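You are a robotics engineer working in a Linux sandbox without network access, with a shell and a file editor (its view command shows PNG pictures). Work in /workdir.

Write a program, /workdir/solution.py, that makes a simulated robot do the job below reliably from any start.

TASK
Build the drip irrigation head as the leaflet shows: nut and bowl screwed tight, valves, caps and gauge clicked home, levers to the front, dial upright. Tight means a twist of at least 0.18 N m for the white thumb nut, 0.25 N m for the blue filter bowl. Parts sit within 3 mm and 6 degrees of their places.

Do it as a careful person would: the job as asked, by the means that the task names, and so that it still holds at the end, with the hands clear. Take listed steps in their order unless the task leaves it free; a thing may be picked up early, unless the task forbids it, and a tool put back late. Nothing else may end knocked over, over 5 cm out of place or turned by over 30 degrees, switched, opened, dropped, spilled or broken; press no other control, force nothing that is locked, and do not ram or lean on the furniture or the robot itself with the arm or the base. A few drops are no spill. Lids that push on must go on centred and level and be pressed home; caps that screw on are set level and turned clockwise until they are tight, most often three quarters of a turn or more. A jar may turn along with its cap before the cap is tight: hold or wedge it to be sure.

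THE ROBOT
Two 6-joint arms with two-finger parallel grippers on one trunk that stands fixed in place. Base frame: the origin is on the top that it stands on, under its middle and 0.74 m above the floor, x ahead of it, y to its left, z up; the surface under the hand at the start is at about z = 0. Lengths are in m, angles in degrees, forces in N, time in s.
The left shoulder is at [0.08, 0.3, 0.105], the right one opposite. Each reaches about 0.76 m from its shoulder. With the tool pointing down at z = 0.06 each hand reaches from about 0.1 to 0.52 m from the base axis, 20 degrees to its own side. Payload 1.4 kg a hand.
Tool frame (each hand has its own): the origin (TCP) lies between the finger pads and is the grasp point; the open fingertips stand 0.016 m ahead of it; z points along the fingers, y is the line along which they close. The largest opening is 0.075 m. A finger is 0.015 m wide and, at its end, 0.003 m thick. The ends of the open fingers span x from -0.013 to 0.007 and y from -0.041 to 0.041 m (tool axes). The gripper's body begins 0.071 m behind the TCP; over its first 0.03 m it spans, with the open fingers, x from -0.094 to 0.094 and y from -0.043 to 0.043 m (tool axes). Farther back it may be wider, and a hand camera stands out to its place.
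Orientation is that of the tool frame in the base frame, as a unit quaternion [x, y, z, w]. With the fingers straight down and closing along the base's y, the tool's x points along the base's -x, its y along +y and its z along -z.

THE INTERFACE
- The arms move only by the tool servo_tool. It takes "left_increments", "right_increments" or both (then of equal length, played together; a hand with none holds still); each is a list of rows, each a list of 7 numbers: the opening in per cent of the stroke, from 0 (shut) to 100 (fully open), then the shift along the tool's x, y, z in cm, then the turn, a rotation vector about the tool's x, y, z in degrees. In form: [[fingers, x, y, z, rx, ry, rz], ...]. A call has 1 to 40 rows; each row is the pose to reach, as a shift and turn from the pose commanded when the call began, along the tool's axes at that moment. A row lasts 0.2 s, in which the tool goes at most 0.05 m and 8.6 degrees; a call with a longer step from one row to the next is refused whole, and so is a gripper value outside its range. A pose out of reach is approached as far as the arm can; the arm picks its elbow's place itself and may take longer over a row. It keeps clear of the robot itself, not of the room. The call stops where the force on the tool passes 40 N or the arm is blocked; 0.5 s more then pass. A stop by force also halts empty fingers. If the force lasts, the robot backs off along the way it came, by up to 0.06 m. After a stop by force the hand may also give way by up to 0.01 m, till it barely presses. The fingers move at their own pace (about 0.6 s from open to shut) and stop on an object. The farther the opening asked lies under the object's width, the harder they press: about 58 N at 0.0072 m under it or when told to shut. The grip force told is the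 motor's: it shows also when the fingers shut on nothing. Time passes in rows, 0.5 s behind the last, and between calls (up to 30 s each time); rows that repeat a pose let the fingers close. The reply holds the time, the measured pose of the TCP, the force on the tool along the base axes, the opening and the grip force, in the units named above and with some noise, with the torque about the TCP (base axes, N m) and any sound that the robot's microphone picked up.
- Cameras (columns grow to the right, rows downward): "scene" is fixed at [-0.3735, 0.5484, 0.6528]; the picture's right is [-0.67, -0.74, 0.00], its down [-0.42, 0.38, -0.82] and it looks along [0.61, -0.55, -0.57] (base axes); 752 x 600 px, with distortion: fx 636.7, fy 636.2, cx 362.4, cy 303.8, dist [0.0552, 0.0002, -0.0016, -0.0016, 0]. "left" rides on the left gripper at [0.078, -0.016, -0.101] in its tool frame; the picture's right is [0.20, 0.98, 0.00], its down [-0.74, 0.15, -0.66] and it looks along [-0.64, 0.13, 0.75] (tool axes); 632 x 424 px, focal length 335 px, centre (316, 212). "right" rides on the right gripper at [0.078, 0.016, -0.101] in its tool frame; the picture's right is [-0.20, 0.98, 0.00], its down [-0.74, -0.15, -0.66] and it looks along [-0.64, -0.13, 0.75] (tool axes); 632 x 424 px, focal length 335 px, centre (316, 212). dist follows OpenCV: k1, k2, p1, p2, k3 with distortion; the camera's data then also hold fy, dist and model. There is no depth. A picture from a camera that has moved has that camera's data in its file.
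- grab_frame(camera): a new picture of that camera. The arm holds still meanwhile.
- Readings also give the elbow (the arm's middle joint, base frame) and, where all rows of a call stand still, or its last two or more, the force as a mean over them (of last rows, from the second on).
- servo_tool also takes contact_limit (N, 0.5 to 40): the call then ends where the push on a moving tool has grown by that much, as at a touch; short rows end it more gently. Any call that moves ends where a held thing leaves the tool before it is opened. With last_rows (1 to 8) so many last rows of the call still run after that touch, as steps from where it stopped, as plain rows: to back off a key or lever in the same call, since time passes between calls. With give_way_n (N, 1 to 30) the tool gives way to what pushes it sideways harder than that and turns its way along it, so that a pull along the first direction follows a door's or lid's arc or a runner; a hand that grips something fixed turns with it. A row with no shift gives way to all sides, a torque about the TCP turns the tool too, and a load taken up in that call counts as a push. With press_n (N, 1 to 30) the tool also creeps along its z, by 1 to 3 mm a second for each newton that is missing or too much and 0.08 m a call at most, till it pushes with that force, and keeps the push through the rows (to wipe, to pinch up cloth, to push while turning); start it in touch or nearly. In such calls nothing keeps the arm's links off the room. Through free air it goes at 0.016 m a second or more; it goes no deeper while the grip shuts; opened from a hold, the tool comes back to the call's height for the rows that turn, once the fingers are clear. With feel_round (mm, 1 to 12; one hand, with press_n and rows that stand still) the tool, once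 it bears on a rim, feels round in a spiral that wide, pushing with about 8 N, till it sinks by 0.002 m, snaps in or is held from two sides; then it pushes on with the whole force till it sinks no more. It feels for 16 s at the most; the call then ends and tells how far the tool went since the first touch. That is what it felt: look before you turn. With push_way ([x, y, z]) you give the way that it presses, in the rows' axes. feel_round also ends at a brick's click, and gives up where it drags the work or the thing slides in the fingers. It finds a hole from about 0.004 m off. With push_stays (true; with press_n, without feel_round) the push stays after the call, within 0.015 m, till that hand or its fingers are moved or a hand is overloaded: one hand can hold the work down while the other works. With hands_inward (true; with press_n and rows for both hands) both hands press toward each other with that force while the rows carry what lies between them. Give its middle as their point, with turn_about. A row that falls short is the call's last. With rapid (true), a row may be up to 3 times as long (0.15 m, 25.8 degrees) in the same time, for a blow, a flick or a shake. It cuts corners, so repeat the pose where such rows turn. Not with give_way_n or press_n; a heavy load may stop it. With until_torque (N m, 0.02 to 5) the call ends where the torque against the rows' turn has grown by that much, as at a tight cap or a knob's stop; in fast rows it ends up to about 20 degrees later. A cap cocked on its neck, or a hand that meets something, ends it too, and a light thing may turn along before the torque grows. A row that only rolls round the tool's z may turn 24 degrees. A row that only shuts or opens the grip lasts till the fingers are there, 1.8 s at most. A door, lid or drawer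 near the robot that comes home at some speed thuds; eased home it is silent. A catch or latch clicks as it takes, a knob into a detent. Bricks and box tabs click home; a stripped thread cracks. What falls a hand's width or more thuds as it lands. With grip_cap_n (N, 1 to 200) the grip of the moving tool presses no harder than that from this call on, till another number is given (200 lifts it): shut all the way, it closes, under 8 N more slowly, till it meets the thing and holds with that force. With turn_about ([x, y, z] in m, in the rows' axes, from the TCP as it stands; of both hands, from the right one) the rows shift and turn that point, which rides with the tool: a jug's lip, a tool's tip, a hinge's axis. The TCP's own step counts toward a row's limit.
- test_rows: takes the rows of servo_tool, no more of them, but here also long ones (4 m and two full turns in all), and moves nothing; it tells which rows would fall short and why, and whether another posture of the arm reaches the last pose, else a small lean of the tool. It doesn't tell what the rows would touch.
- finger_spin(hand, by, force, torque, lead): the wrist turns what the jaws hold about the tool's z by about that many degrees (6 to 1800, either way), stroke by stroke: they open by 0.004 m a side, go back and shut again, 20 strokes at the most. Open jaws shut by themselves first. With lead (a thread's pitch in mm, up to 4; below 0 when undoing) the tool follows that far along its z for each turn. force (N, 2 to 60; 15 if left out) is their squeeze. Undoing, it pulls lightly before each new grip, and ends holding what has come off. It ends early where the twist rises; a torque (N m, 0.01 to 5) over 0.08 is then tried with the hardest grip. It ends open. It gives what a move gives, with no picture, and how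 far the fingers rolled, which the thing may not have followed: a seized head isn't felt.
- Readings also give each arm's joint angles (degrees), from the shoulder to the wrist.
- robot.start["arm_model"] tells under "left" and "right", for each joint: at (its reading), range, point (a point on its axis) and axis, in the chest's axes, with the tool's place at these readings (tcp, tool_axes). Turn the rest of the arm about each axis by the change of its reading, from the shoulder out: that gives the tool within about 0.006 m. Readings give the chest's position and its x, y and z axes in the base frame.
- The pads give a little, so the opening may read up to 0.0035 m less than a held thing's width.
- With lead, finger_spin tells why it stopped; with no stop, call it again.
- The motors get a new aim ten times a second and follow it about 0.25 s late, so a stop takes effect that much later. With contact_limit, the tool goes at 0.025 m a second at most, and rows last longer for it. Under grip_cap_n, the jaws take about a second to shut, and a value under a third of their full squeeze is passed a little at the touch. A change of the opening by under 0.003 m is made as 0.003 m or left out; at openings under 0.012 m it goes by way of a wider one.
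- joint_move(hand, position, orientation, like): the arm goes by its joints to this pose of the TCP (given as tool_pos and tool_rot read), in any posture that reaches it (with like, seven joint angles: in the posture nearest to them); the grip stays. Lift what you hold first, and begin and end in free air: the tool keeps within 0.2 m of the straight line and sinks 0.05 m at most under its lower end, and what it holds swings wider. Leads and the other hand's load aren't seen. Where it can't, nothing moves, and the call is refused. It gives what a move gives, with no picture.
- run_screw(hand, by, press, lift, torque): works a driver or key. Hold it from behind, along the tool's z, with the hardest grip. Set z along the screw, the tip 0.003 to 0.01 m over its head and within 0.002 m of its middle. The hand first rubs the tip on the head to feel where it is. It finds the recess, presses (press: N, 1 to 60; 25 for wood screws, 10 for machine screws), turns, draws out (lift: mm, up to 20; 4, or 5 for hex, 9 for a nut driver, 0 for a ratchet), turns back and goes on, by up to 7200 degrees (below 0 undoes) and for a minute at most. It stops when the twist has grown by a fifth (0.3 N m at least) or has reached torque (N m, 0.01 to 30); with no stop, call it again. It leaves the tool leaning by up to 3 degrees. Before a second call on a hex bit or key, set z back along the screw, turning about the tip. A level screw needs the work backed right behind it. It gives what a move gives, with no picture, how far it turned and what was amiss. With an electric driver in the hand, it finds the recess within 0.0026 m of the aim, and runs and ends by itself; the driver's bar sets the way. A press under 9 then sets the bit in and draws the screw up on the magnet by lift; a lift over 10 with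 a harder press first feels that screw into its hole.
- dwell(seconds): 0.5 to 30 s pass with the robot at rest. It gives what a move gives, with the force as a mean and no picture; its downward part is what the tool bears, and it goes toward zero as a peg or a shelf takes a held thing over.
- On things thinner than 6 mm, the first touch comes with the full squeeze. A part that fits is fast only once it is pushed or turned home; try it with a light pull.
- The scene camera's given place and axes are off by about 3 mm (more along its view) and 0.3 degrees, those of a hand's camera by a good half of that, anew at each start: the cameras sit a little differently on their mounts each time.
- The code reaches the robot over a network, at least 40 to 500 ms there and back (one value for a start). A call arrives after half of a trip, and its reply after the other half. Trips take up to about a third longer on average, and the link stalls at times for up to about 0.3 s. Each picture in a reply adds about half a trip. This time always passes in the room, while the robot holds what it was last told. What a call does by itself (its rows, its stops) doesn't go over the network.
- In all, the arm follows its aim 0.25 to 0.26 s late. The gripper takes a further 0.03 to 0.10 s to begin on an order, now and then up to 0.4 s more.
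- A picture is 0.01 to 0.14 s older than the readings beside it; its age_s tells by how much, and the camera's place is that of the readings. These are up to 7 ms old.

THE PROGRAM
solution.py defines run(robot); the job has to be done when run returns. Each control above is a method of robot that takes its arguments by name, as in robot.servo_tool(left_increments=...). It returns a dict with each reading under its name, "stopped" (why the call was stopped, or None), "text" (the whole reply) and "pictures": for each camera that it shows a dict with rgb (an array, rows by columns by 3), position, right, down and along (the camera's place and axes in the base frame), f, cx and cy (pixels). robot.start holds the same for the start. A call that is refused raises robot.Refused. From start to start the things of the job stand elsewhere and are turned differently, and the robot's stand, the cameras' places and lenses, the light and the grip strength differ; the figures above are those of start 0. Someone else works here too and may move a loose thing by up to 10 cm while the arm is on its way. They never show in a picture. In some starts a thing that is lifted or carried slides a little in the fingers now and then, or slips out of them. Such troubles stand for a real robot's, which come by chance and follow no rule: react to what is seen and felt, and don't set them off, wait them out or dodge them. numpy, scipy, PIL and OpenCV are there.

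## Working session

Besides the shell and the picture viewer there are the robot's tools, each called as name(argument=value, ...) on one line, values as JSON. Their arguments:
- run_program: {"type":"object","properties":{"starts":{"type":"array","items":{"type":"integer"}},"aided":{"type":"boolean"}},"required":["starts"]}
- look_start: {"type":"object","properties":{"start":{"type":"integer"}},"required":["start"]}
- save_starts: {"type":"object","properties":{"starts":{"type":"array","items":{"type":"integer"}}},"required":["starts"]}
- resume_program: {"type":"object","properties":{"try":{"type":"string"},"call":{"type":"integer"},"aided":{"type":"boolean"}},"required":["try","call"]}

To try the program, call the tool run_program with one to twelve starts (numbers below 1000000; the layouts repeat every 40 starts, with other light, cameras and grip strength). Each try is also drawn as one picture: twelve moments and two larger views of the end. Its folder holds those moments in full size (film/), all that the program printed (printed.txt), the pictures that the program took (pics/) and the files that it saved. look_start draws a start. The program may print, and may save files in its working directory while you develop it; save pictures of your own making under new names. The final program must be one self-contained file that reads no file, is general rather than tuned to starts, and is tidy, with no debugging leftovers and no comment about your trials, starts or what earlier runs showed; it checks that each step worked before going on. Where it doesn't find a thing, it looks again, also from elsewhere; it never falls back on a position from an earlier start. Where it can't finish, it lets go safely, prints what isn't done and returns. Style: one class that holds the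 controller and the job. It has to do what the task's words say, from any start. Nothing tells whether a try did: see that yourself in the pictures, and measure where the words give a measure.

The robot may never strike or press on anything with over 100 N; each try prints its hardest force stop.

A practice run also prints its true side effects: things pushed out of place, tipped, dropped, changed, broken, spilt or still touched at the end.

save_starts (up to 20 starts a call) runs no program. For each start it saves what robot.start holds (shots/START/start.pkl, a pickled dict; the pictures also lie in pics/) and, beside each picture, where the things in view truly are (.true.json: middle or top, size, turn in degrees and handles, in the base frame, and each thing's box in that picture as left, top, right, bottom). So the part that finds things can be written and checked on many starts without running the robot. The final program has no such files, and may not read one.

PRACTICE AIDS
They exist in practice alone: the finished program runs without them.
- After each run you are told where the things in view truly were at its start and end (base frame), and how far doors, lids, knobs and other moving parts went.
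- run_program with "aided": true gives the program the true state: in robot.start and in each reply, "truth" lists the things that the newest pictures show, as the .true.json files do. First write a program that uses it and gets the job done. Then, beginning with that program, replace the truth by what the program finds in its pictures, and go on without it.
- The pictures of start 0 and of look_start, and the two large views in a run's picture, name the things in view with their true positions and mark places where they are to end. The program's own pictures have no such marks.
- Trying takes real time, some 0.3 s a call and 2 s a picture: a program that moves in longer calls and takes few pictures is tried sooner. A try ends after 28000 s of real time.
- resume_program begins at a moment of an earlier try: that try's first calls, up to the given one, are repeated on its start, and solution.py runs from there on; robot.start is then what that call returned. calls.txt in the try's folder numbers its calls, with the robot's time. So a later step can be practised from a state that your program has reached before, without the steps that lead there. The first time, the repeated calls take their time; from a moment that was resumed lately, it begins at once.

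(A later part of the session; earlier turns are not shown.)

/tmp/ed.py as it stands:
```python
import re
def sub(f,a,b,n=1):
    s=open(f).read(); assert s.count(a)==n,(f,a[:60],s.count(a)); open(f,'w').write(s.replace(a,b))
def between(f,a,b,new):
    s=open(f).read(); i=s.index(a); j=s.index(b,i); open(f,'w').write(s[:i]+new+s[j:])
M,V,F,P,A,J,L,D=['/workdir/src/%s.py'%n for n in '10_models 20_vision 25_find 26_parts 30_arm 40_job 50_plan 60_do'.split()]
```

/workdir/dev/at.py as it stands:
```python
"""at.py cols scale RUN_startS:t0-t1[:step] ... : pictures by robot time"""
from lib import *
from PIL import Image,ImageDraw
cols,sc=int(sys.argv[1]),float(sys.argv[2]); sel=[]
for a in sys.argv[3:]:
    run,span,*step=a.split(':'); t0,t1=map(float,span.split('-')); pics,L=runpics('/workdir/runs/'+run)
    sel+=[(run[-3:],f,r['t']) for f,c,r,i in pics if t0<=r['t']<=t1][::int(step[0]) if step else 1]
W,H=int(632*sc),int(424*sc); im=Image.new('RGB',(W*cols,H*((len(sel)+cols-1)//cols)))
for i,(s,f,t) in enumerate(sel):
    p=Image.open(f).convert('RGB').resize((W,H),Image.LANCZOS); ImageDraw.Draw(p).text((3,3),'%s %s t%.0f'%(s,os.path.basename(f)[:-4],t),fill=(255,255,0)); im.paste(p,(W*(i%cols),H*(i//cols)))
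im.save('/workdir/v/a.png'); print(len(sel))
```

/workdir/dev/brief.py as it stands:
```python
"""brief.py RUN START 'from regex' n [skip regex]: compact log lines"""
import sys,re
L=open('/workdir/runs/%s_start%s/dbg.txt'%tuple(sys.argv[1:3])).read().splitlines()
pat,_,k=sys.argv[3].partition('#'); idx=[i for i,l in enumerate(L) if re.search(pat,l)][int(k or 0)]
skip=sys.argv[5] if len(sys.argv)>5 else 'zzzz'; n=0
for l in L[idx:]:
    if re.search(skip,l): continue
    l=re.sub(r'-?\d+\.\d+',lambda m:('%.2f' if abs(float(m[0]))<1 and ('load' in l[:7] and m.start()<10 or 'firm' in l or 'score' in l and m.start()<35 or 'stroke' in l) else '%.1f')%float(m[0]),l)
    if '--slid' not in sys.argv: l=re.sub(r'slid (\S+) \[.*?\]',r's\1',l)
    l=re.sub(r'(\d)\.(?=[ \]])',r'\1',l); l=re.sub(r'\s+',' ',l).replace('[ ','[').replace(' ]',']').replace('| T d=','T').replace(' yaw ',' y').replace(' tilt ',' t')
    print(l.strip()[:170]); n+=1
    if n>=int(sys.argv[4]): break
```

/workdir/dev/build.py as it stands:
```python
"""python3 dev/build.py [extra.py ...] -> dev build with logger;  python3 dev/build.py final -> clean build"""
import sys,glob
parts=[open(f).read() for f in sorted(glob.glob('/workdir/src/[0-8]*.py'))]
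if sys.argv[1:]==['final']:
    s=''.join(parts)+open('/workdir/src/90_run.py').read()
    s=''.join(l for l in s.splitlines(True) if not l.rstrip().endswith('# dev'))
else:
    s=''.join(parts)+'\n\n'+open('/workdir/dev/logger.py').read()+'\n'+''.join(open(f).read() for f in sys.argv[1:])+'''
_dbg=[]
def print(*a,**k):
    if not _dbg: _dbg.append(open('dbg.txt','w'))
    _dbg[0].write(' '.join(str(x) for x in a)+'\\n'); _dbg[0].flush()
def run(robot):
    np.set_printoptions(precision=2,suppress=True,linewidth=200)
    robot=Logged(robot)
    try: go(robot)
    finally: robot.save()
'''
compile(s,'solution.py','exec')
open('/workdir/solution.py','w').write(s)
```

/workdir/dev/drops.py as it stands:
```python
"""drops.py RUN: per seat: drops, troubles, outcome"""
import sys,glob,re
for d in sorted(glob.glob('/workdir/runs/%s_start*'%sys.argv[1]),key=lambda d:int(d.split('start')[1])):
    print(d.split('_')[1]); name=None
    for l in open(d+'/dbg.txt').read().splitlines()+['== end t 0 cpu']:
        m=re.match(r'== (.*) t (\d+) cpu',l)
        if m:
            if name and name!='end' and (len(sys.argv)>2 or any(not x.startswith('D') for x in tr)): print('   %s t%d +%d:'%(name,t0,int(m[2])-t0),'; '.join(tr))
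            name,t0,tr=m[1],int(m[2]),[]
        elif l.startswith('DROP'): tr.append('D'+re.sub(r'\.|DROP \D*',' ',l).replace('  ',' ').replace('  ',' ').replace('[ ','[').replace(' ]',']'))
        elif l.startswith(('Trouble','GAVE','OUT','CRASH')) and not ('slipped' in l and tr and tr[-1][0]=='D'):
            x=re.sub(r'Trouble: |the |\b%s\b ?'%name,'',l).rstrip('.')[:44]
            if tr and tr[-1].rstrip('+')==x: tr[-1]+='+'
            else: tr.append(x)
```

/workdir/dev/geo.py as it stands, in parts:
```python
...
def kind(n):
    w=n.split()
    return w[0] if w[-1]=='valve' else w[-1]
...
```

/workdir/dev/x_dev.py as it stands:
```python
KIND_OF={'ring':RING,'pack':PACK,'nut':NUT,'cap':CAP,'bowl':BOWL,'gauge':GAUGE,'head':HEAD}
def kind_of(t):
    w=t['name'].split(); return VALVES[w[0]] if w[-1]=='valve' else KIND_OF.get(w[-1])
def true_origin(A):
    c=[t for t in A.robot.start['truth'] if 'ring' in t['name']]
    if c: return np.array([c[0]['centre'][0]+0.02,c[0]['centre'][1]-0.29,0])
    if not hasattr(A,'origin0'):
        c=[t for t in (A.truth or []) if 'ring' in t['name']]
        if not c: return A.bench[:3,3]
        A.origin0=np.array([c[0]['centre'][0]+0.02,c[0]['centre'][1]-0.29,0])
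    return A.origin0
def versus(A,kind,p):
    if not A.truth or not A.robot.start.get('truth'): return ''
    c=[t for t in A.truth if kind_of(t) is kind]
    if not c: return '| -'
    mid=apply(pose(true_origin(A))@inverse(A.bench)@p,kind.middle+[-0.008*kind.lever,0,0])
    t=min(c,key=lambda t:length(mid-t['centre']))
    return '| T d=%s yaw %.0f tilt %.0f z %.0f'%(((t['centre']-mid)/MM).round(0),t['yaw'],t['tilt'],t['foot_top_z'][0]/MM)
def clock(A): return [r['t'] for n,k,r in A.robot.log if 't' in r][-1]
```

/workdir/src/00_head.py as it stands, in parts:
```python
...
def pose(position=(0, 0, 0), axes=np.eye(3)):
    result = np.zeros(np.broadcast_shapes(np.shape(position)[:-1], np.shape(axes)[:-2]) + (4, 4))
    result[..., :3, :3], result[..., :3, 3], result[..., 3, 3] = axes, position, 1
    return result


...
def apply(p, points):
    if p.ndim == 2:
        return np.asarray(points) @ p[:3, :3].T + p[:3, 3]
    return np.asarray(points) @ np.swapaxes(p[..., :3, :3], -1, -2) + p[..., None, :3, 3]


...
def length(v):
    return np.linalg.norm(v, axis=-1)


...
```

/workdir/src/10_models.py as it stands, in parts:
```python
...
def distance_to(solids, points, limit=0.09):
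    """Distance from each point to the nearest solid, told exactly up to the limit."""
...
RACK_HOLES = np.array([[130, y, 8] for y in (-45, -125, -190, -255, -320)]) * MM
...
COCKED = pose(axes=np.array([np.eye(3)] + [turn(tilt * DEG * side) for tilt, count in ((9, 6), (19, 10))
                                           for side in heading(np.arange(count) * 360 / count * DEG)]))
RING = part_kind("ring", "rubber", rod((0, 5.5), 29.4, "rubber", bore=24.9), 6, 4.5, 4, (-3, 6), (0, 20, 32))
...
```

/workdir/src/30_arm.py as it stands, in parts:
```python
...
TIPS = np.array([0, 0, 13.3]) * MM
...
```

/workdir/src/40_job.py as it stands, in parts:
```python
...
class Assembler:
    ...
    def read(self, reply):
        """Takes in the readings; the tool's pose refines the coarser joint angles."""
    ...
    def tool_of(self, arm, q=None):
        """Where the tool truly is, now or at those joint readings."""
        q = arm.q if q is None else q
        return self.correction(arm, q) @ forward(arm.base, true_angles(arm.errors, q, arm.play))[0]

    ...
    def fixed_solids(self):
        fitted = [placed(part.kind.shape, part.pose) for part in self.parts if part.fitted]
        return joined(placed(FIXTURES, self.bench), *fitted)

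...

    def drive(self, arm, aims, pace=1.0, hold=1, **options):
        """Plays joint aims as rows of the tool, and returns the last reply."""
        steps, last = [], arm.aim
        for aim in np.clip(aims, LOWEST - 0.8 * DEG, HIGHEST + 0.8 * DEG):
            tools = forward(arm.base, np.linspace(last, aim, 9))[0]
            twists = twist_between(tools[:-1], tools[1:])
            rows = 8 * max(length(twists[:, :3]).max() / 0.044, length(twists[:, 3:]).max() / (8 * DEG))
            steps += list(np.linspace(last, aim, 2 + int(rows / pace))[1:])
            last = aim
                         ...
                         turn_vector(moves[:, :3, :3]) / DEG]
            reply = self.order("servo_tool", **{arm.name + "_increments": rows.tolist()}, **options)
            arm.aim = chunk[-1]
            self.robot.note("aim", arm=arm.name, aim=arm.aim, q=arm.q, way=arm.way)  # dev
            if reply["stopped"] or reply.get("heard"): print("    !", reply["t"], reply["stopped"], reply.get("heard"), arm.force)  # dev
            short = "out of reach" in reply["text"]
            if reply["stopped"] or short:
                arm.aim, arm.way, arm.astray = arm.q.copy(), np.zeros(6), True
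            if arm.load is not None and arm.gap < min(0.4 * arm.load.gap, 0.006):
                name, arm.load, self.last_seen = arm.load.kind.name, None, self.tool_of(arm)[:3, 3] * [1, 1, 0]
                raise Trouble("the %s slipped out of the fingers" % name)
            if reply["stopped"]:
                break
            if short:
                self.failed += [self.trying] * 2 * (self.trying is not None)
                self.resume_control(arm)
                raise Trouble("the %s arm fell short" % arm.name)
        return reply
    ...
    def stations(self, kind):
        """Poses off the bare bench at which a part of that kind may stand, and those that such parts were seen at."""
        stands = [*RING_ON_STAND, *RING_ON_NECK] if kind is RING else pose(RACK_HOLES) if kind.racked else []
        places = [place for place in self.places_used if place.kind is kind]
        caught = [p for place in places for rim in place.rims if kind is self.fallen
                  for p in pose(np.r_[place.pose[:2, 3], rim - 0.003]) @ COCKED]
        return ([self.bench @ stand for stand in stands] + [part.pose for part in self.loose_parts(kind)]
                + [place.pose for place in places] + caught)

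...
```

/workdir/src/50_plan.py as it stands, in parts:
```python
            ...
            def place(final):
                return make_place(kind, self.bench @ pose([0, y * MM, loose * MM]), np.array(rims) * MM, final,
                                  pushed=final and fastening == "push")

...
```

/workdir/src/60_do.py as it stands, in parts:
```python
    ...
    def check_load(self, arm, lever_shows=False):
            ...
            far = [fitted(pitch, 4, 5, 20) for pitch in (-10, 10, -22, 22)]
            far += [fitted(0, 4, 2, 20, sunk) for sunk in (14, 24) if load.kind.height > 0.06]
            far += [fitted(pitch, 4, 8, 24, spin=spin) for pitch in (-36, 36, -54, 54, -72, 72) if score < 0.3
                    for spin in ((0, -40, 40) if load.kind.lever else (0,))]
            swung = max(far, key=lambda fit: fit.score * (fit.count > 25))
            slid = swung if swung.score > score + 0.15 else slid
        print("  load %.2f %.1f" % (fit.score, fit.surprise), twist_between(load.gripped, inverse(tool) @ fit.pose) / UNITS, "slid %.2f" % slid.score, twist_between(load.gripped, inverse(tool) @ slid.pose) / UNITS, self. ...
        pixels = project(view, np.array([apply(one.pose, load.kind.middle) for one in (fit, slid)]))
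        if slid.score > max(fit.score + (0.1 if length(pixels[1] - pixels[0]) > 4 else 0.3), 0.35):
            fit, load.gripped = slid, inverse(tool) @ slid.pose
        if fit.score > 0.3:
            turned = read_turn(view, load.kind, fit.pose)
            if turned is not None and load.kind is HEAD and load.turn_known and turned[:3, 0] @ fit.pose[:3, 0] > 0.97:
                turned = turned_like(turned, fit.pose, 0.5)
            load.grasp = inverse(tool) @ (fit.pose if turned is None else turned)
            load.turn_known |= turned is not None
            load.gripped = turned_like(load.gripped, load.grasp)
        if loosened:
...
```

View /workdir/v/a.png

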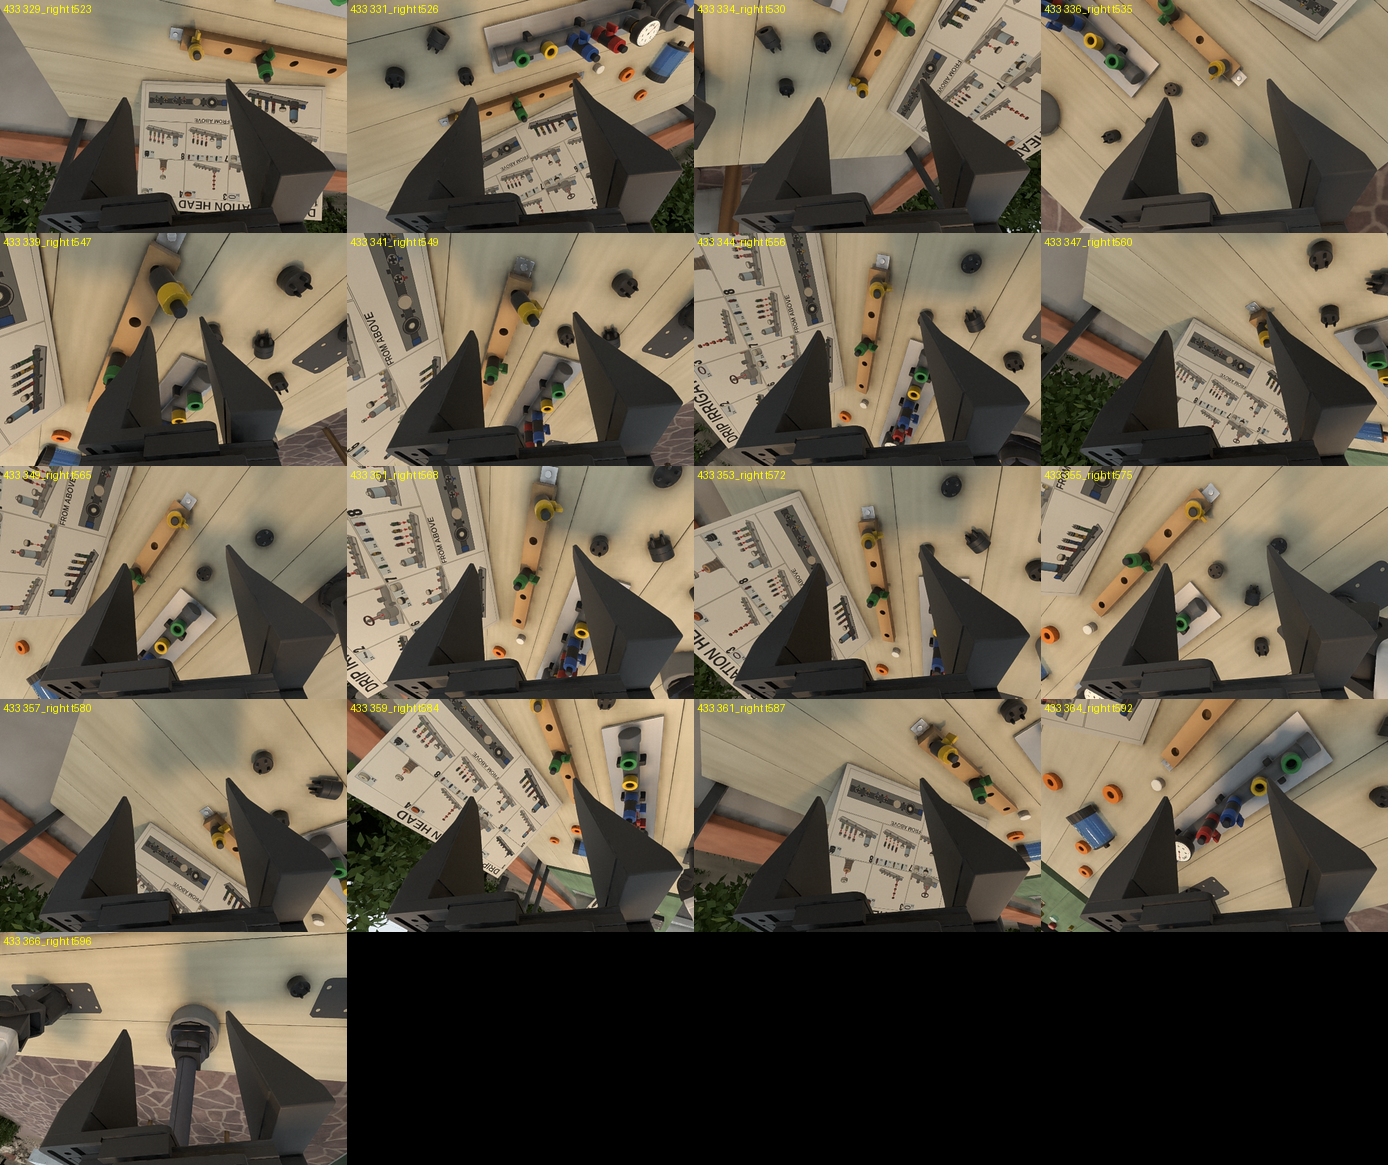

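```bash
cd /workdir && cp -r src src_bak_038 && python3 - <<'E'
exec(open('/tmp/ed.py').read())
sub(J,'''        caught = [p for place in places for rim in place.rims if kind is self.fallen
                  for p in pose(np.r_[place.pose[:2, 3], rim - 0.003]) @ COCKED]
''','''        rims = [np.r_[place.pose[:2, 3], rim] for place in places for rim in place.rims]
        rims += list(apply(self.bench, RACK_HOLES + 0.011 * Z)) if kind.racked else []
        caught = [p for rim in rims if kind is self.fallen for p in pose(rim - 0.003 * Z) @ COCKED]
''')
sub(J,'''            if arm.load is not None and arm.gap < min(0.4 * arm.load.gap, 0.006):
''','''            if arm.load is not None and ("left the tool" in reply["text"] or self.grips_no_load(arm)):
''')
sub(J,'''    def drive(self, arm, aims,''','''    def grips_no_load(self, arm):
        """Whether the fingers have shut on nothing, or on the fixture that their load was to go over."""
        at_fixture = distance_to(self.fixed_solids(), apply(self.tool_of(arm), TIPS[None]))[0] < 0.004
        return arm.gap < (arm.load.gap - 0.006 if at_fixture and arm.load.kind is not RING else
                          min(0.4 * arm.load.gap, 0.006))

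    def drive(self, arm, aims,''')
sub(D,'''        if slid.score > max(fit.score + (0.1 if length(pixels[1] - pixels[0]) > 4 else 0.3), 0.35):
''','''        plain_to_see = length(pixels[1] - pixels[0]) > 4
        if slid.score > max(fit.score + (0.1 if plain_to_see or load.troubles else 0.3), 0.35):
''')
E
python3 dev/build.py dev/x_dev.py dev/x_starts.py dev/e17.py; cd dev; cat fal.py | head -40; OMP_NUM_THREADS=1 python3 fal.py 038_start433:yellow:520-590 2>&1 | tail -30
```

```text
"""fal.py RUN_startS:kind:t0-t1 ...: detection of a fallen part in each picture against the truth"""
from state import *
import time
exec(open("x_dev.py").read().split("def true_origin")[0])
for a in sys.argv[1:]:
    run,name,span=a.split(':'); t0,t1=map(float,span.split('-')); kind=KN[name.replace('_',' ')]
    pics,L=runpics('/workdir/runs/'+run); print(a)
    ring=[t for n,k,r in L for t in (r.get('truth') or []) if 'ring' in t['name']][0]
    o=np.array([ring['centre'][0]+0.02,ring['centre'][1]-0.29,0])
    for f,c,r,i in [p for p in pics if t0<=p[2]['t']<=t1][:int(os.environ.get('N',7))]:
        pic=int(os.path.basename(f).split('_')[0]); A,arm,v=restore(run,pic)
        A.parts=[p for p in A.parts if p.fitted or p.kind is not kind or kind in (PACK,HEAD)]
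        seat=[s for s in A.seats if s.kind is kind and not s.done][0]
        A.fallen=kind; A.places_used=[seat.final]; v.tried=[]; t=time.time(); A.take_stock(v); t=time.time()-t
        tr=[x for x in A.truth or [] if kind_of(x) is kind]; out=[]
        for fit,fits in v.tried:
            if fit.kind is not kind or not tr: continue
            mid=apply(inverse(A.bench)@fit.pose,kind.middle+[-0.008*kind.lever,0,0]); x=min(tr,key=lambda x:length(x['centre']-o-mid))
            ok=fit.score>0.35 and fit.cover>0.45 and fit.outline.share>0.45 and fit.outline.whole>0.62
            d=(x['centre']-o-mid)/MM
            if ok or length(d)<40: out.append('%s d=%s tilt %.0f/%.0f s%.2f c%.2f q%.1f'%('OK' if ok else '--',d.round(0),np.arccos(fit.pose[2,2].clip(-1,1))/DEG,x['tilt'],fit.score,fit.cover,fit.quality))
        print('  %d %.1fs'%(pic,t),' | '.join(out))
Traceback (most recent call last):
  File "/workdir/dev/fal.py", line 6, in <module>
    run,name,span=a.split(':'); t0,t1=map(float,span.split('-')); kind=KN[name.replace('_',' ')]
                                                                       ~~^^^^^^^^^^^^^^^^^^^^^^^
KeyError: 'yellow'
```

```bash
cd /workdir/dev; N=12 OMP_NUM_THREADS=1 python3 fal.py 038_start433:yellow_valve:520-590 2>&1 | tail -30
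```

```text
038_start433:yellow_valve:520-590
  329 2.5s OK d=[1. 0. 0.] tilt 22/23 s0.60 c0.62 q1.7
  331 2.0s 
  334 2.5s OK d=[-0.  0.  2.] tilt 22/23 s0.78 c0.58 q1.9
  336 2.6s OK d=[ 0.  0. -1.] tilt 23/23 s0.79 c0.69 q2.3
  339 2.9s OK d=[ 0. -0. -0.] tilt 23/23 s0.64 c0.89 q3.1
  341 3.0s OK d=[ 1.  0. -0.] tilt 22/23 s0.74 c0.82 q2.8
  344 4.5s OK d=[ 0. -0.  1.] tilt 23/23 s0.67 c0.63 q1.9
  347 2.2s -- d=[-2. -6.  1.] tilt 22/23 s0.89 c0.52 q0.5
  349 1.7s OK d=[ 1. -0. -1.] tilt 24/23 s0.75 c0.61 q2.2
  351 2.7s OK d=[ 0.  0. -1.] tilt 24/23 s0.63 c0.72 q2.1
  353 3.0s OK d=[-0.  0.  2.] tilt 23/23 s0.67 c0.66 q1.9
  355 2.9s OK d=[ 0. -0. -0.] tilt 24/23 s0.73 c0.66 q2.2
```

run_program(starts=[400,426,430,433,415,440,441,442,443,445], aided=true)

```text
start 400: the program ran to its end; ended at 692 s after 343 calls; force stops 0; side effects: none; picture: runs/039_start400/film.png
truly, at the start (base frame, m): red sealing ring middle [0.25, 0.32, 0.015], turned -90.0 degrees; orange filter pack middle [0.14, 0.098, 0.007], turned -112.0 degrees; orange filter pack middle [0.636, 0.175, 0.007], turned -106.0 degrees; orange filter pack middle [0.492, 0.23, 0.007], turned -60.0 degrees; white thumb nut middle [0.207, 0.432, 0.008], turned -69.0 degrees; blue filter bowl middle [0.459, 0.331, 0.029], turned -3.0 degrees; pressure gauge middle [0.4, -0.015, 0.03], turned -90.0 degrees; red valve middle [0.392, -0.225, 0.042], turned -90.0 degrees; black outlet head middle [0.16, -0.259, 0.016], turned -105.0 degrees; blue valve middle [0.392, -0.095, 0.042], turned -90.0 degrees; black outlet head middle [0.162, -0.18, 0.016], turned -120.0 degrees; yellow valve middle [0.392, -0.29, 0.042], turned -90.0 degrees; black outlet head middle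 [0.212, -0.243, 0.016], turned -97.0 degrees; green valve middle [0.392, -0.16, 0.042], turned -90.0 degrees; black outlet head middle [0.272, -0.29, 0.016], turned -127.0 degrees; leaflet middle [0.613, -0.175, 0.133], turned -78.0 degrees
truly, at the end (base frame, m): red sealing ring middle [0.271, 0.164, 0.053], turned -90.0 degrees; blue filter bowl middle [0.27, 0.165, 0.121], turned -36.0 degrees; small white cap middle [0.422, 0.072, 0.009], turned 136.0 degrees; pressure gauge middle [0.4, -0.015, 0.03], turned -90.0 degrees; black outlet head middle [0.16, -0.259, 0.016], turned -105.0 degrees; blue valve middle [0.392, -0.095, 0.042], turned -90.0 degrees; black outlet head middle [0.162, -0.18, 0.016], turned -120.0 degrees; black outlet head middle [0.212, -0.243, 0.016], turned -97.0 degrees; black outlet head middle [0.272, -0.29, 0.016], turned -127.0 degrees

start 426: the program ran to its end; ended at 1327 s after 668 calls; force stops 0; side effects: drip nut on the floor; picture: runs/039_start426/film.png
truly, at the start (base frame, m): red sealing ring middle [0.25, 0.02, 0.015], turned -90.0 degrees; orange filter pack middle [0.151, 0.074, 0.007], turned 168.0 degrees; orange filter pack middle [0.163, -0.088, 0.007], turned 162.0 degrees; orange filter pack middle [0.326, 0.13, 0.007], turned -122.0 degrees; orange filter pack middle [0.42, -0.172, 0.007], turned -91.0 degrees; white thumb nut middle [0.327, 0.057, 0.008], turned 162.0 degrees; blue filter bowl middle [0.483, -0.038, 0.029], turned 40.0 degrees; small white cap middle [0.372, -0.229, 0.009], turned 28.0 degrees; pressure gauge middle [0.4, -0.315, 0.03], turned -90.0 degrees; red valve middle [0.392, -0.525, 0.042], turned -90.0 degrees; black outlet head middle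 [0.103, -0.429, 0.016], turned -112.0 degrees; blue valve middle [0.392, -0.395, 0.042], turned -90.0 degrees; black outlet head middle [0.114, -0.613, 0.016], turned -84.0 degrees; yellow valve middle [0.392, -0.59, 0.042], turned -90.0 degrees; black outlet head middle [0.186, -0.457, 0.016], turned -89.0 degrees; green valve middle [0.392, -0.46, 0.042], turned -90.0 degrees
truly, at the end (base frame, m): red sealing ring middle [0.27, -0.135, 0.053], turned -147.0 degrees; orange filter pack middle [0.27, -0.136, 0.079], turned 162.0 degrees; orange filter pack middle [0.27, -0.135, 0.093], turned -120.0 degrees; blue filter bowl middle [0.27, -0.135, 0.121], turned 61.0 degrees; small white cap middle [0.372, -0.229, 0.009], turned 28.0 degrees; pressure gauge middle [0.4, -0.315, 0.03], turned -90.0 degrees; red valve middle [0.393, -0.526, 0.042], turned -79.0 degrees; black outlet head middle [0.103, -0.429, 0.016], turned -112.0 degrees; blue valve middle [0.392, -0.395, 0.042], turned -90.0 degrees; black outlet head middle [0.114, -0.613, 0.016], turned -84.0 degrees; yellow valve middle [0.393, -0.59, 0.042], turned -95.0 degrees; black outlet head middle [0.186, -0.457, 0.016], turned -89.0 degrees; green valve middle [0.392, -0.46, 0.042], turned -90.0 degrees; black outlet head middle [0.243, -0.629, 0.016], turned -62.0 degrees; drip manifold middle [0.27, -0.27, 0.07], turned -90.0 degrees; leaflet middle [0.605, -0.335, 0.133], turned -99.0 degrees

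start 430: the program ran to its end; ended at 1332 s after 608 calls; force stops 0; side effects: none; picture: runs/039_start430/film.png
truly, at the start (base frame, m): red sealing ring middle [0.2, 0.47, 0.015], turned -90.0 degrees; orange filter pack middle [0.487, 0.461, 0.007], turned 165.0 degrees; orange filter pack middle [0.055, 0.147, 0.007], turned 114.0 degrees; orange filter pack middle [0.05, 0.465, 0.007], turned 117.0 degrees; orange filter pack middle [0.45, 0.333, 0.007], turned -14.0 degrees; white thumb nut middle [0.326, 0.672, 0.008], turned -64.0 degrees; blue filter bowl middle [0.343, 0.462, 0.029], turned -26.0 degrees; small white cap middle [0.306, 0.311, 0.009], turned -110.0 degrees; pressure gauge middle [0.35, 0.135, 0.03], turned -90.0 degrees; red valve middle [0.342, -0.075, 0.042], turned -90.0 degrees; black outlet head middle [0.129, -0.015, 0.016], turned -110.0 degrees; blue valve middle [0.342, 0.055, 0.042], turned -90.0 degrees; black outlet head middle [0.169, -0.171, 0.016], turned -77.0 degrees; yellow valve middle [0.342, -0.14, 0.042], turned -90.0 degrees; black outlet head middle [0.218, -0.117, 0.016], turned -100.0 degrees; green valve middle [0.342, -0.01, 0.042], turned -90.0 degrees
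truly, at the end (base frame, m): red sealing ring middle [0.223, 0.39, 0.024], turned -72.0 degrees; blue filter bowl middle [0.22, 0.315, 0.121], turned 66.0 degrees; pressure gauge middle [0.35, 0.135, 0.03], turned -90.0 degrees; red valve middle [0.342, -0.075, 0.042], turned -90.0 degrees; black outlet head middle [0.129, -0.015, 0.016], turned -110.0 degrees; blue valve middle [0.342, 0.055, 0.042], turned -90.0 degrees; black outlet head middle [0.169, -0.171, 0.016], turned -77.0 degrees; yellow valve middle [0.342, -0.14, 0.042], turned -90.0 degrees; black outlet head middle [0.218, -0.117, 0.016], turned -100.0 degrees; green valve middle [0.342, -0.01, 0.042], turned -90.0 degrees; black outlet head middle [0.175, -0.096, 0.016], turned -90.0 degrees; drip manifold middle [0.22, 0.18, 0.07], turned -90.0 degrees

start 433: the program ran to its end; ended at 1375 s after 706 calls; force stops 0; side effects: drip outlet0 on the floor; picture: runs/039_start433/film.png
truly, at the start (base frame, m): red sealing ring middle [0.2, 0.37, 0.015], turned -90.0 degrees; orange filter pack middle [0.378, 0.475, 0.007], turned -153.0 degrees; orange filter pack middle [0.526, 0.341, 0.007], turned -45.0 degrees; orange filter pack middle [0.326, 0.574, 0.007], turned 58.0 degrees; orange filter pack middle [0.398, 0.229, 0.007], turned -131.0 degrees; white thumb nut middle [0.158, 0.5, 0.008], turned -180.0 degrees; blue filter bowl middle [0.377, 0.342, 0.029], turned 163.0 degrees; small white cap middle [0.338, 0.117, 0.009], turned 162.0 degrees; pressure gauge middle [0.312, 0.025, 0.017], turned -113.0 degrees; red valve middle [0.342, -0.175, 0.042], turned -90.0 degrees; black outlet head middle [0.174, -0.214, 0.013], turned 132.0 degrees; blue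 valve middle [0.342, -0.045, 0.042], turned -90.0 degrees; black outlet head middle [0.087, -0.162, 0.016], turned -117.0 degrees; yellow valve middle [0.342, -0.24, 0.042], turned -90.0 degrees; black outlet head middle [0.248, -0.193, 0.016], turned -107.0 degrees; green valve middle [0.342, -0.11, 0.042], turned -90.0 degrees
truly, at the end (base frame, m): red sealing ring middle [0.2, 0.37, 0.015], turned -90.0 degrees; orange filter pack middle [0.378, 0.475, 0.007], turned -153.0 degrees; orange filter pack middle [0.326, 0.574, 0.007], turned 58.0 degrees; orange filter pack middle [0.398, 0.229, 0.007], turned -131.0 degrees; white thumb nut middle [0.158, 0.5, 0.008], turned -180.0 degrees; blue filter bowl middle [0.377, 0.342, 0.029], turned 163.0 degrees; red valve middle [0.212, 0.06, 0.078], turned -90.0 degrees; black outlet head middle [-0.076, -0.728, -0.727], turned -23.0 degrees; blue valve middle [0.212, 0.008, 0.078], turned -91.0 degrees; black outlet head middle [0.22, 0.008, 0.116], turned -91.0 degrees; yellow valve middle [0.212, -0.044, 0.078], turned -90.0 degrees; black outlet head middle [0.22, 0.06, 0.116], turned -179.0 degrees; green valve middle [0.212, -0.096, 0.078], turned -90.0 degrees; black outlet head middle [0.22, -0.044, 0.116], turned -90.0 degrees; drip manifold middle [0.22, 0.08, 0.07], turned -90.0 degrees

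start 415: the program ran to its end; ended at 1326 s after 630 calls; force stops 0; side effects: drip outlet1 on the floor; picture: runs/039_start415/film.png
truly, at the start (base frame, m): red sealing ring middle [0.25, 0.52, 0.015], turned -90.0 degrees; orange filter pack middle [0.162, 0.281, 0.007], turned 175.0 degrees; orange filter pack middle [0.388, 0.349, 0.007], turned -31.0 degrees; white thumb nut middle [0.31, 0.64, 0.008], turned 107.0 degrees; blue filter bowl middle [0.416, 0.541, 0.029], turned -175.0 degrees; small white cap middle [0.345, 0.284, 0.009], turned -96.0 degrees; pressure gauge middle [0.441, 0.216, 0.017], turned 113.0 degrees; red valve middle [0.392, -0.025, 0.042], turned -90.0 degrees; black outlet head middle [0.134, -0.017, 0.013], turned 25.0 degrees; blue valve middle [0.392, 0.105, 0.042], turned -90.0 degrees; black outlet head middle [0.179, -0.108, 0.016], turned -83.0 degrees; yellow valve middle [0.392, -0.09, 0.042], turned -90.0 degrees; black outlet head middle [0.198, -0.028, 0.016], turned -95.0 degrees; green valve middle [0.392, 0.04, 0.042], turned -90.0 degrees; black outlet head middle [0.289, -0.13, 0.013], turned -123.0 degrees; drip manifold middle [0.27, 0.23, 0.07], turned -90.0 degrees
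truly, at the end (base frame, m): red sealing ring middle [0.25, 0.52, 0.015], turned -90.0 degrees; orange filter pack middle [0.489, 0.688, 0.007], turned -79.0 degrees; orange filter pack middle [0.162, 0.281, 0.007], turned 175.0 degrees; orange filter pack middle [0.388, 0.349, 0.007], turned -31.0 degrees; blue filter bowl middle [0.416, 0.541, 0.029], turned -175.0 degrees; pressure gauge middle [0.27, 0.28, 0.066], turned -89.0 degrees; red valve middle [0.262, 0.21, 0.078], turned -90.0 degrees; black outlet head middle [0.27, 0.056, 0.116], turned 90.0 degrees; blue valve middle [0.407, 0.187, 0.042], turned 105.0 degrees; yellow valve middle [0.262, 0.106, 0.078], turned -90.0 degrees; black outlet head middle [0.27, 0.21, 0.116], turned -90.0 degrees; green valve middle [0.263, 0.058, 0.078], turned -113.0 degrees; black outlet head middle [0.27, 0.107, 0.116], turned -179.0 degrees; drip manifold middle [0.27, 0.23, 0.07], turned -90.0 degrees

start 440: the program ran to its end; ended at 744 s after 388 calls; force stops 0; side effects: none; picture: runs/039_start440/film.png
truly, at the start (base frame, m): red sealing ring middle [0.25, 0.32, 0.015], turned -90.0 degrees; orange filter pack middle [0.14, 0.098, 0.007], turned -112.0 degrees; orange filter pack middle [0.492, 0.23, 0.007], turned -60.0 degrees; orange filter pack middle [0.158, 0.229, 0.007], turned -103.0 degrees; white thumb nut middle [0.207, 0.432, 0.008], turned -69.0 degrees; blue filter bowl middle [0.459, 0.331, 0.029], turned -3.0 degrees; small white cap middle [0.422, 0.072, 0.009], turned 136.0 degrees; pressure gauge middle [0.4, -0.015, 0.03], turned -90.0 degrees; red valve middle [0.392, -0.225, 0.042], turned -90.0 degrees; black outlet head middle [0.16, -0.259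, 0.016], turned -105.0 degrees; blue valve middle [0.392, -0.095, 0.042], turned -90.0 degrees; black outlet head middle [0.162, -0.18, 0.016], turned -120.0 degrees; yellow valve middle [0.392, -0.29, 0.042], turned -90.0 degrees; black outlet head middle [0.212, -0.243, 0.016], turned -97.0 degrees; green valve middle [0.392, -0.16, 0.042], turned -90.0 degrees; black outlet head middle [0.272, -0.29, 0.016], turned -127.0 degrees
truly, at the end (base frame, m): red sealing ring middle [0.27, 0.164, 0.053], turned 45.0 degrees; blue filter bowl middle [0.27, 0.165, 0.121], turned 161.0 degrees; pressure gauge middle [0.4, -0.015, 0.03], turned -90.0 degrees; red valve middle [0.392, -0.225, 0.042], turned -90.0 degrees; black outlet head middle [0.16, -0.259, 0.016], turned -105.0 degrees; blue valve middle [0.392, -0.095, 0.042], turned -90.0 degrees; black outlet head middle [0.162, -0.18, 0.016], turned -120.0 degrees; yellow valve middle [0.392, -0.29, 0.042], turned -90.0 degrees; black outlet head middle [0.212, -0.243, 0.016], turned -97.0 degrees; green valve middle [0.392, -0.16, 0.042], turned -90.0 degrees; black outlet head middle [0.272, -0.29, 0.016], turned -127.0 degrees

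start 441: the program ran to its end; ended at 843 s after 476 calls; force stops 1, the hardest at 40 N; side effects: none; picture: runs/039_start441/film.png
truly, at the start (base frame, m): red sealing ring middle [0.25, 0.32, 0.015], turned -90.0 degrees; orange filter pack middle [0.385, 0.188, 0.007], turned -25.0 degrees; orange filter pack middle [0.502, 0.094, 0.007], turned -14.0 degrees; orange filter pack middle [0.095, 0.136, 0.007], turned -50.0 degrees; orange filter pack middle [0.366, 0.356, 0.007], turned 76.0 degrees; white thumb nut middle [0.253, 0.481, 0.008], turned 150.0 degrees; blue filter bowl middle [0.489, 0.284, 0.029], turned 168.0 degrees; small white cap middle [0.345, 0.03, 0.009], turned -98.0 degrees; pressure gauge middle [0.4, -0.015, 0.03], turned -90.0 degrees; red valve middle [0.392, -0.225, 0.042], turned -90.0 degrees; black outlet head middle [0.192, -0.127, 0.016], turned -78.0 degrees; blue valve middle [0.392, -0.095, 0.042], turned -90.0 degrees; black outlet head middle [0.265, -0.359, 0.013], turned -90.0 degrees; yellow valve middle [0.392, -0.29, 0.042], turned -90.0 degrees; black outlet head middle [0.241, -0.245, 0.016], turned -96.0 degrees; green valve middle [0.392, -0.16, 0.042], turned -90.0 degrees
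truly, at the end (base frame, m): red sealing ring middle [0.25, 0.32, 0.015], turned -90.0 degrees; orange filter pack middle [0.385, 0.188, 0.007], turned -25.0 degrees; orange filter pack middle [0.502, 0.094, 0.007], turned -14.0 degrees; orange filter pack middle [0.095, 0.136, 0.007], turned -50.0 degrees; orange filter pack middle [0.366, 0.356, 0.007], turned 76.0 degrees; white thumb nut middle [0.253, 0.481, 0.008], turned 150.0 degrees; blue filter bowl middle [0.489, 0.284, 0.029], turned 168.0 degrees; small white cap middle [0.345, 0.03, 0.009], turned -98.0 degrees; pressure gauge middle [0.27, 0.08, 0.066], turned -91.0 degrees; black outlet head middle [0.27, -0.042, 0.116], turned -91.0 degrees; blue valve middle [0.262, -0.042, 0.078], turned -88.0 degrees; black outlet head middle [0.27, -0.146, 0.116], turned -4.0 degrees; yellow valve middle [0.262, -0.094, 0.078], turned -89.0 degrees; black outlet head middle [0.27, 0.01, 0.117], turned -90.0 degrees; green valve middle [0.262, -0.146, 0.078], turned -91.0 degrees; black outlet head middle [0.27, -0.095, 0.117], turned -89.0 degrees

start 442: the program ran to its end; ended at 930 s after 380 calls; force stops 0; side effects: none; picture: runs/039_start442/film.png
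truly, at the start (base frame, m): red sealing ring middle [0.25, 0.22, 0.015], turned -90.0 degrees; orange filter pack middle [0.574, 0.279, 0.007], turned 112.0 degrees; orange filter pack middle [0.371, 0.162, 0.007], turned 107.0 degrees; orange filter pack middle [0.409, 0.278, 0.007], turned 165.0 degrees; orange filter pack middle [0.045, 0.158, 0.007], turned 131.0 degrees; white thumb nut middle [0.33, 0.261, 0.008], turned -165.0 degrees; blue filter bowl middle [0.48, 0.16, 0.029], turned 74.0 degrees; pressure gauge middle [0.368, -0.078, 0.017], turned 46.0 degrees; red valve middle [0.392, -0.325, 0.042], turned -90.0 degrees; black outlet head middle [0.193, -0.357, 0.016], turned -97.0 degrees; blue valve middle [0.392, -0.195, 0.042], turned -90.0 degrees; black outlet head middle [0.15, -0.436, 0.013], turned 52.0 degrees; yellow valve middle [0.392, -0.39, 0.042], turned -90.0 degrees; black outlet head middle [0.163, -0.239, 0.013], turned 25.0 degrees; green valve middle [0.392, -0.26, 0.042], turned -90.0 degrees; black outlet head middle [0.329, -0.452, 0.016], turned -82.0 degrees
truly, at the end (base frame, m): red sealing ring middle [0.27, 0.066, 0.053], turned -113.0 degrees; blue filter bowl middle [0.27, 0.065, 0.111], turned 144.0 degrees; small white cap middle [0.4, 0.023, 0.009], turned -98.0 degrees; pressure gauge middle [0.368, -0.078, 0.017], turned 46.0 degrees; red valve middle [0.392, -0.325, 0.042], turned -90.0 degrees; black outlet head middle [0.193, -0.357, 0.016], turned -97.0 degrees; blue valve middle [0.392, -0.195, 0.042], turned -90.0 degrees; black outlet head middle [0.15, -0.436, 0.013], turned 52.0 degrees; yellow valve middle [0.392, -0.39, 0.042], turned -90.0 degrees; black outlet head middle [0.163, -0.239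, 0.013], turned 25.0 degrees; green valve middle [0.392, -0.26, 0.042], turned -90.0 degrees; black outlet head middle [0.329, -0.452, 0.016], turned -82.0 degrees

start 443: the program ran to its end; ended at 1484 s after 698 calls; force stops 0; side effects: none; picture: runs/039_start443/film.png
truly, at the start (base frame, m): red sealing ring middle [0.25, 0.22, 0.015], turned -90.0 degrees; orange filter pack middle [0.47, -0.167, 0.007], turned 12.0 degrees; orange filter pack middle [0.382, 0.425, 0.007], turned 11.0 degrees; orange filter pack middle [0.407, 0.116, 0.007], turned -127.0 degrees; orange filter pack middle [0.322, 0.313, 0.007], turned 82.0 degrees; white thumb nut middle [0.273, 0.414, 0.008], turned 36.0 degrees; blue filter bowl middle [0.444, 0.249, 0.029], turned 91.0 degrees; pressure gauge middle [0.4, -0.115, 0.03], turned -90.0 degrees; red valve middle [0.392, -0.325, 0.042], turned -90.0 degrees; black outlet head middle [0.24, -0.359, 0.016], turned -81.0 degrees; blue valve middle [0.392, -0.195, 0.042], turned -90.0 degrees; black outlet head middle [0.166, -0.398, 0.016], turned -112.0 degrees; yellow valve middle [0.392, -0.39, 0.042], turned -90.0 degrees; black outlet head middle [0.291, -0.327, 0.016], turned -87.0 degrees; green valve middle [0.392, -0.26, 0.042], turned -90.0 degrees; black outlet head middle [0.302, -0.389, 0.016], turned -109.0 degrees
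truly, at the end (base frame, m): red sealing ring middle [0.25, 0.22, 0.015], turned -90.0 degrees; orange filter pack middle [0.47, -0.167, 0.007], turned 12.0 degrees; orange filter pack middle [0.382, 0.425, 0.007], turned 11.0 degrees; orange filter pack middle [0.407, 0.116, 0.007], turned -127.0 degrees; orange filter pack middle [0.322, 0.313, 0.007], turned 82.0 degrees; white thumb nut middle [0.273, 0.414, 0.008], turned 36.0 degrees; blue filter bowl middle [0.444, 0.249, 0.029], turned 91.0 degrees; small white cap middle [0.453, 0.005, 0.009], turned -41.0 degrees; pressure gauge middle [0.27, -0.02, 0.066], turned -90.0 degrees; red valve middle [0.262, -0.09, 0.078], turned -90.0 degrees; black outlet head middle [0.27, -0.09, 0.116], turned 179.0 degrees; blue valve middle [0.253, -0.139, 0.086], turned -90.0 degrees; black outlet head middle [0.27, -0.245, 0.117], turned 91.0 degrees; yellow valve middle [0.262, -0.194, 0.078], turned -90.0 degrees; black outlet head middle [0.27, -0.194, 0.116], turned -92.0 degrees; green valve middle [0.262, -0.246, 0.078], turned -90.0 degrees

start 445: the program ran to its end; ended at 1593 s after 802 calls; force stops 0; side effects: none; picture: runs/039_start445/film.png
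truly, at the start (base frame, m): red sealing ring middle [0.25, 0.27, 0.015], turned -90.0 degrees; orange filter pack middle [0.611, 0.083, 0.007], turned -34.0 degrees; orange filter pack middle [0.117, 0.055, 0.007], turned 167.0 degrees; orange filter pack middle [0.392, 0.099, 0.007], turned 151.0 degrees; orange filter pack middle [0.472, 0.388, 0.007], turned 21.0 degrees; white thumb nut middle [0.248, 0.448, 0.008], turned 145.0 degrees; blue filter bowl middle [0.407, 0.269, 0.029], turned 95.0 degrees; small white cap middle [0.357, 0.03, 0.009], turned -64.0 degrees; pressure gauge middle [0.4, -0.065, 0.03], turned -90.0 degrees; red valve middle [0.392, -0.275, 0.042], turned -90.0 degrees; black outlet head middle [0.133, -0.199, 0.013], turned 7.0 degrees; blue valve middle [0.392, -0.145, 0.042], turned -90.0 degrees; black outlet head middle [0.245, -0.288, 0.013], turned -23.0 degrees; yellow valve middle [0.392, -0.34, 0.042], turned -90.0 degrees; black outlet head middle [0.299, -0.306, 0.016], turned -90.0 degrees; green valve middle [0.392, -0.21, 0.042], turned -90.0 degrees
truly, at the end (base frame, m): red sealing ring middle [0.25, 0.27, 0.015], turned -90.0 degrees; orange filter pack middle [0.611, 0.083, 0.007], turned -34.0 degrees; orange filter pack middle [0.117, 0.055, 0.007], turned 167.0 degrees; orange filter pack middle [0.392, 0.099, 0.007], turned 151.0 degrees; orange filter pack middle [0.472, 0.388, 0.007], turned 21.0 degrees; white thumb nut middle [0.248, 0.448, 0.008], turned 145.0 degrees; blue filter bowl middle [0.407, 0.269, 0.029], turned 95.0 degrees; small white cap middle [0.357, 0.03, 0.009], turned -64.0 degrees; pressure gauge middle [0.27, 0.03, 0.066], turned -90.0 degrees; red valve middle [0.262, -0.04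, 0.078], turned -90.0 degrees; black outlet head middle [0.27, -0.144, 0.116], turned 178.0 degrees; blue valve middle [0.251, -0.096, 0.085], turned -85.0 degrees; black outlet head middle [0.25, -0.26, 0.013], turned -143.0 degrees; yellow valve middle [0.262, -0.144, 0.078], turned -91.0 degrees; black outlet head middle [0.27, -0.04, 0.116], turned 3.0 degrees; green valve middle [0.17, -0.193, 0.018], turned -86.0 degrees
```

```bash
cd /workdir; python3 dev/drops.py 039
```

```text
start400
   pack t180 +104: D 196 [-92 63 88]; is not where it was seen
start415
   red valve t231 +88: D 256 [131 -256 31]; slid through fingers
   blue valve t319 +497: D 341 [4 -74 90]; does not go in; GAVE UP 
   yellow valve t816 +90: D 836 [127 -322 29]; slid through fingers
start426
   pack t502 +76: fingers did not close on (gap 11 mm)
   nut t578 +606: D 596 [62 328 103]; D 627 [-8 129 194]; no is to be seen++++; GAVE UP 
start430
   ring t82 +144: D 106 [7 234 122]; left arm was held up on its way; does not show clearly; cannot be gripped where it lies+++++; GAVE UP 
   pack t226 +246: D 249 [1 135 138]; left arm was held up on its way; does not sit right; does not come down to its place+
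   pack t472 +89: D 493 [-40 -73 154]; left arm was held up on its way
   pack t561 +304: D 587 [1 135 134]; left arm was held up on its way; does not come down to its place++; does not sit right; does not come down to its place; GAVE UP 
   nut t910 +188: D 935 [57 191 198]; left arm was held up on its way; D 979 [-6 133 180]; left arm was held up on its way; cannot be gripped where it lies+++; GAVE UP 
start433
   gauge t81 +205: D 101 [112 -56 25]; D 141 [106 -54 18]; does not come down to its place+
   yellow valve t492 +81: D 510 [129 -320 23]; slid through fingers
   head t721 +71: D 735 [-136 -243 21]; slid through fingers
   head t923 +452: no is to be seen+++; GAVE UP 
start440
   bowl t565 +173: is not where it was seen; D 596 [233 302 61]; D 639 [57 460 168]
start441
   head t593 +70: D 608 [-77 -154 19]; slid through fingers
start442
   nut t593 +124: D 619 [71 322 74]; fingers did not close on (gap 0 mm); is not where it was seen; D 700 [-0 136 143]
start443
   red valve t280 +153: D 306 [1 -19 77]; has slid and hangs by its end
   blue valve t433 +451: D 454 [-2 -73 74]; no is to be seen++; GAVE UP 
start445
   blue valve t232 +510: D 251 [1 -71 109]; no is to be seen+++; GAVE UP 
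   green valve t896 +461: D 910 [1 -175 76]; no is to be seen+++; GAVE UP 
```

```bash
cd /workdir && python3 dev/brief.py 039 430 'DROP ring' 14 | cut -c1-180; echo; python3 dev/brief.py 039 430 'DROP pack' 10 | cut -c1-180; cd dev;  N=6 OMP_NUM_THREADS=1 python3 fal.py 039_start443:blue_valve:455-520 039_start445:blue_valve:252-320 039_start445:green_valve:911-970 2>&1 | tail -30
```

```text
DROP ring t 106 [7 234 122]
Trouble: the ring slipped out of the fingers.
Trouble: the left arm was held up on its way.
Trouble: the ring does not show clearly.
Trouble: the ring cannot be gripped where it lies.
Trouble: the ring cannot be gripped where it lies.
Trouble: the ring cannot be gripped where it lies.
Trouble: the ring cannot be gripped where it lies.
Trouble: the ring cannot be gripped where it lies.
Trouble: the ring cannot be gripped where it lies.
GAVE UP ring
== pack t 226 cpu 45 wall 227
look left score 0.00 n 0 reach 6 surprise 0.0 moved [-0 0 0 0 0 0]
seen pack q 4.1 turn_known True T[0 -1 -0] y117 t0 z 0

DROP pack t 249 [1 135 138]
! 254.5 stopped in row 1 (left hand): the held thing left the tool; the commanded pose is now the measured one None [-0.1 -0.9 1.2]
Trouble: the pack slipped out of the fingers.
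Trouble: the left arm was held up on its way.
look left score 0.00 n 0 reach 6 surprise 0.0 moved [-0 0 0 0 0 0]
seen pack q 4.2 turn_known True T[-0 -0 -0] y-14 t0 z 0
plan left 2.1 lean 15 change [-0.5 3.7 3.6 0.3 -0.4 0.6]
at grasp [-1.6 -0.2 0.1 -0.1 0.2 -0.3] 0.5
load 0.77 1.6 [-0.3 0.4 0.6 0.0 -1.4 -0.0] s0.8 T[-1 0 1] y-58 t1 z 150
to final [225.6 318.6 72] lean 13
039_start443:blue_valve:455-520
  264 4.1s OK d=[ 2. -0. -2.] tilt 19/19 s0.75 c0.50 q2.8
  267 3.7s OK d=[ 1. -0. -0.] tilt 18/19 s0.78 c0.47 q2.2
  269 4.1s -- d=[ 1. -1. -1.] tilt 19/19 s0.63 c0.28 q1.9
  271 1.8s -- d=[ 2. -1. -1.] tilt 16/19 s0.51 c0.14 q1.7
  273 4.8s -- d=[ 2. -0. -2.] tilt 20/19 s0.64 c0.43 q2.2 | -- d=[ 2. -0. -2.] tilt 20/19 s0.64 c0.43 q2.2
  275 1.5s -- d=[ 0. -3. -3.] tilt 20/19 s0.57 c0.04 q1.7
039_start445:blue_valve:252-320
  181 3.5s -- d=[ 0.  0. -0.] tilt 22/21 s0.61 c0.28 q2.3 | -- d=[ 0.  0. -0.] tilt 22/21 s0.61 c0.28 q2.3
  183 4.0s -- d=[ 1. -2. -1.] tilt 19/21 s0.50 c0.28 q1.5
  185 1.9s 
  188 2.6s -- d=[-3.  7. -5.] tilt 21/21 s0.57 c0.02 q2.1 | -- d=[-3.  7. -5.] tilt 21/21 s0.57 c0.02 q2.1
  190 1.9s 
  192 3.1s -- d=[-0.  1.  1.] tilt 20/21 s0.61 c0.23 q1.6
039_start445:green_valve:911-970
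  519 2.2s 
  521 1.9s -- d=[ 8. -3.  8.] tilt 90/127 s0.31 c0.46 q0.3
  524 1.5s -- d=[11. 14.  9.] tilt 91/127 s0.29 c0.67 q0.9 | -- d=[ 4. 16. 10.] tilt 90/127 s0.20 c0.46 q0.6
  526 1.8s -- d=[14.  1. -1.] tilt 90/127 s0.28 c0.53 q0.8 | -- d=[ 9.  3. -1.] tilt 90/127 s0.15 c0.47 q0.4
  528 0.9s -- d=[ 7.  3. -1.] tilt 90/127 s0.28 c0.43 q0.9
  530 1.2s -- d=[12. 11.  8.] tilt 90/127 s0.30 c0.49 q0.5
```

```bash
cd /workdir/dev; OMP_NUM_THREADS=1 python3 at.py 4 0.55 039_start443:455-478 039_start445:252-275 039_start445:911-932
```

```text
11
```

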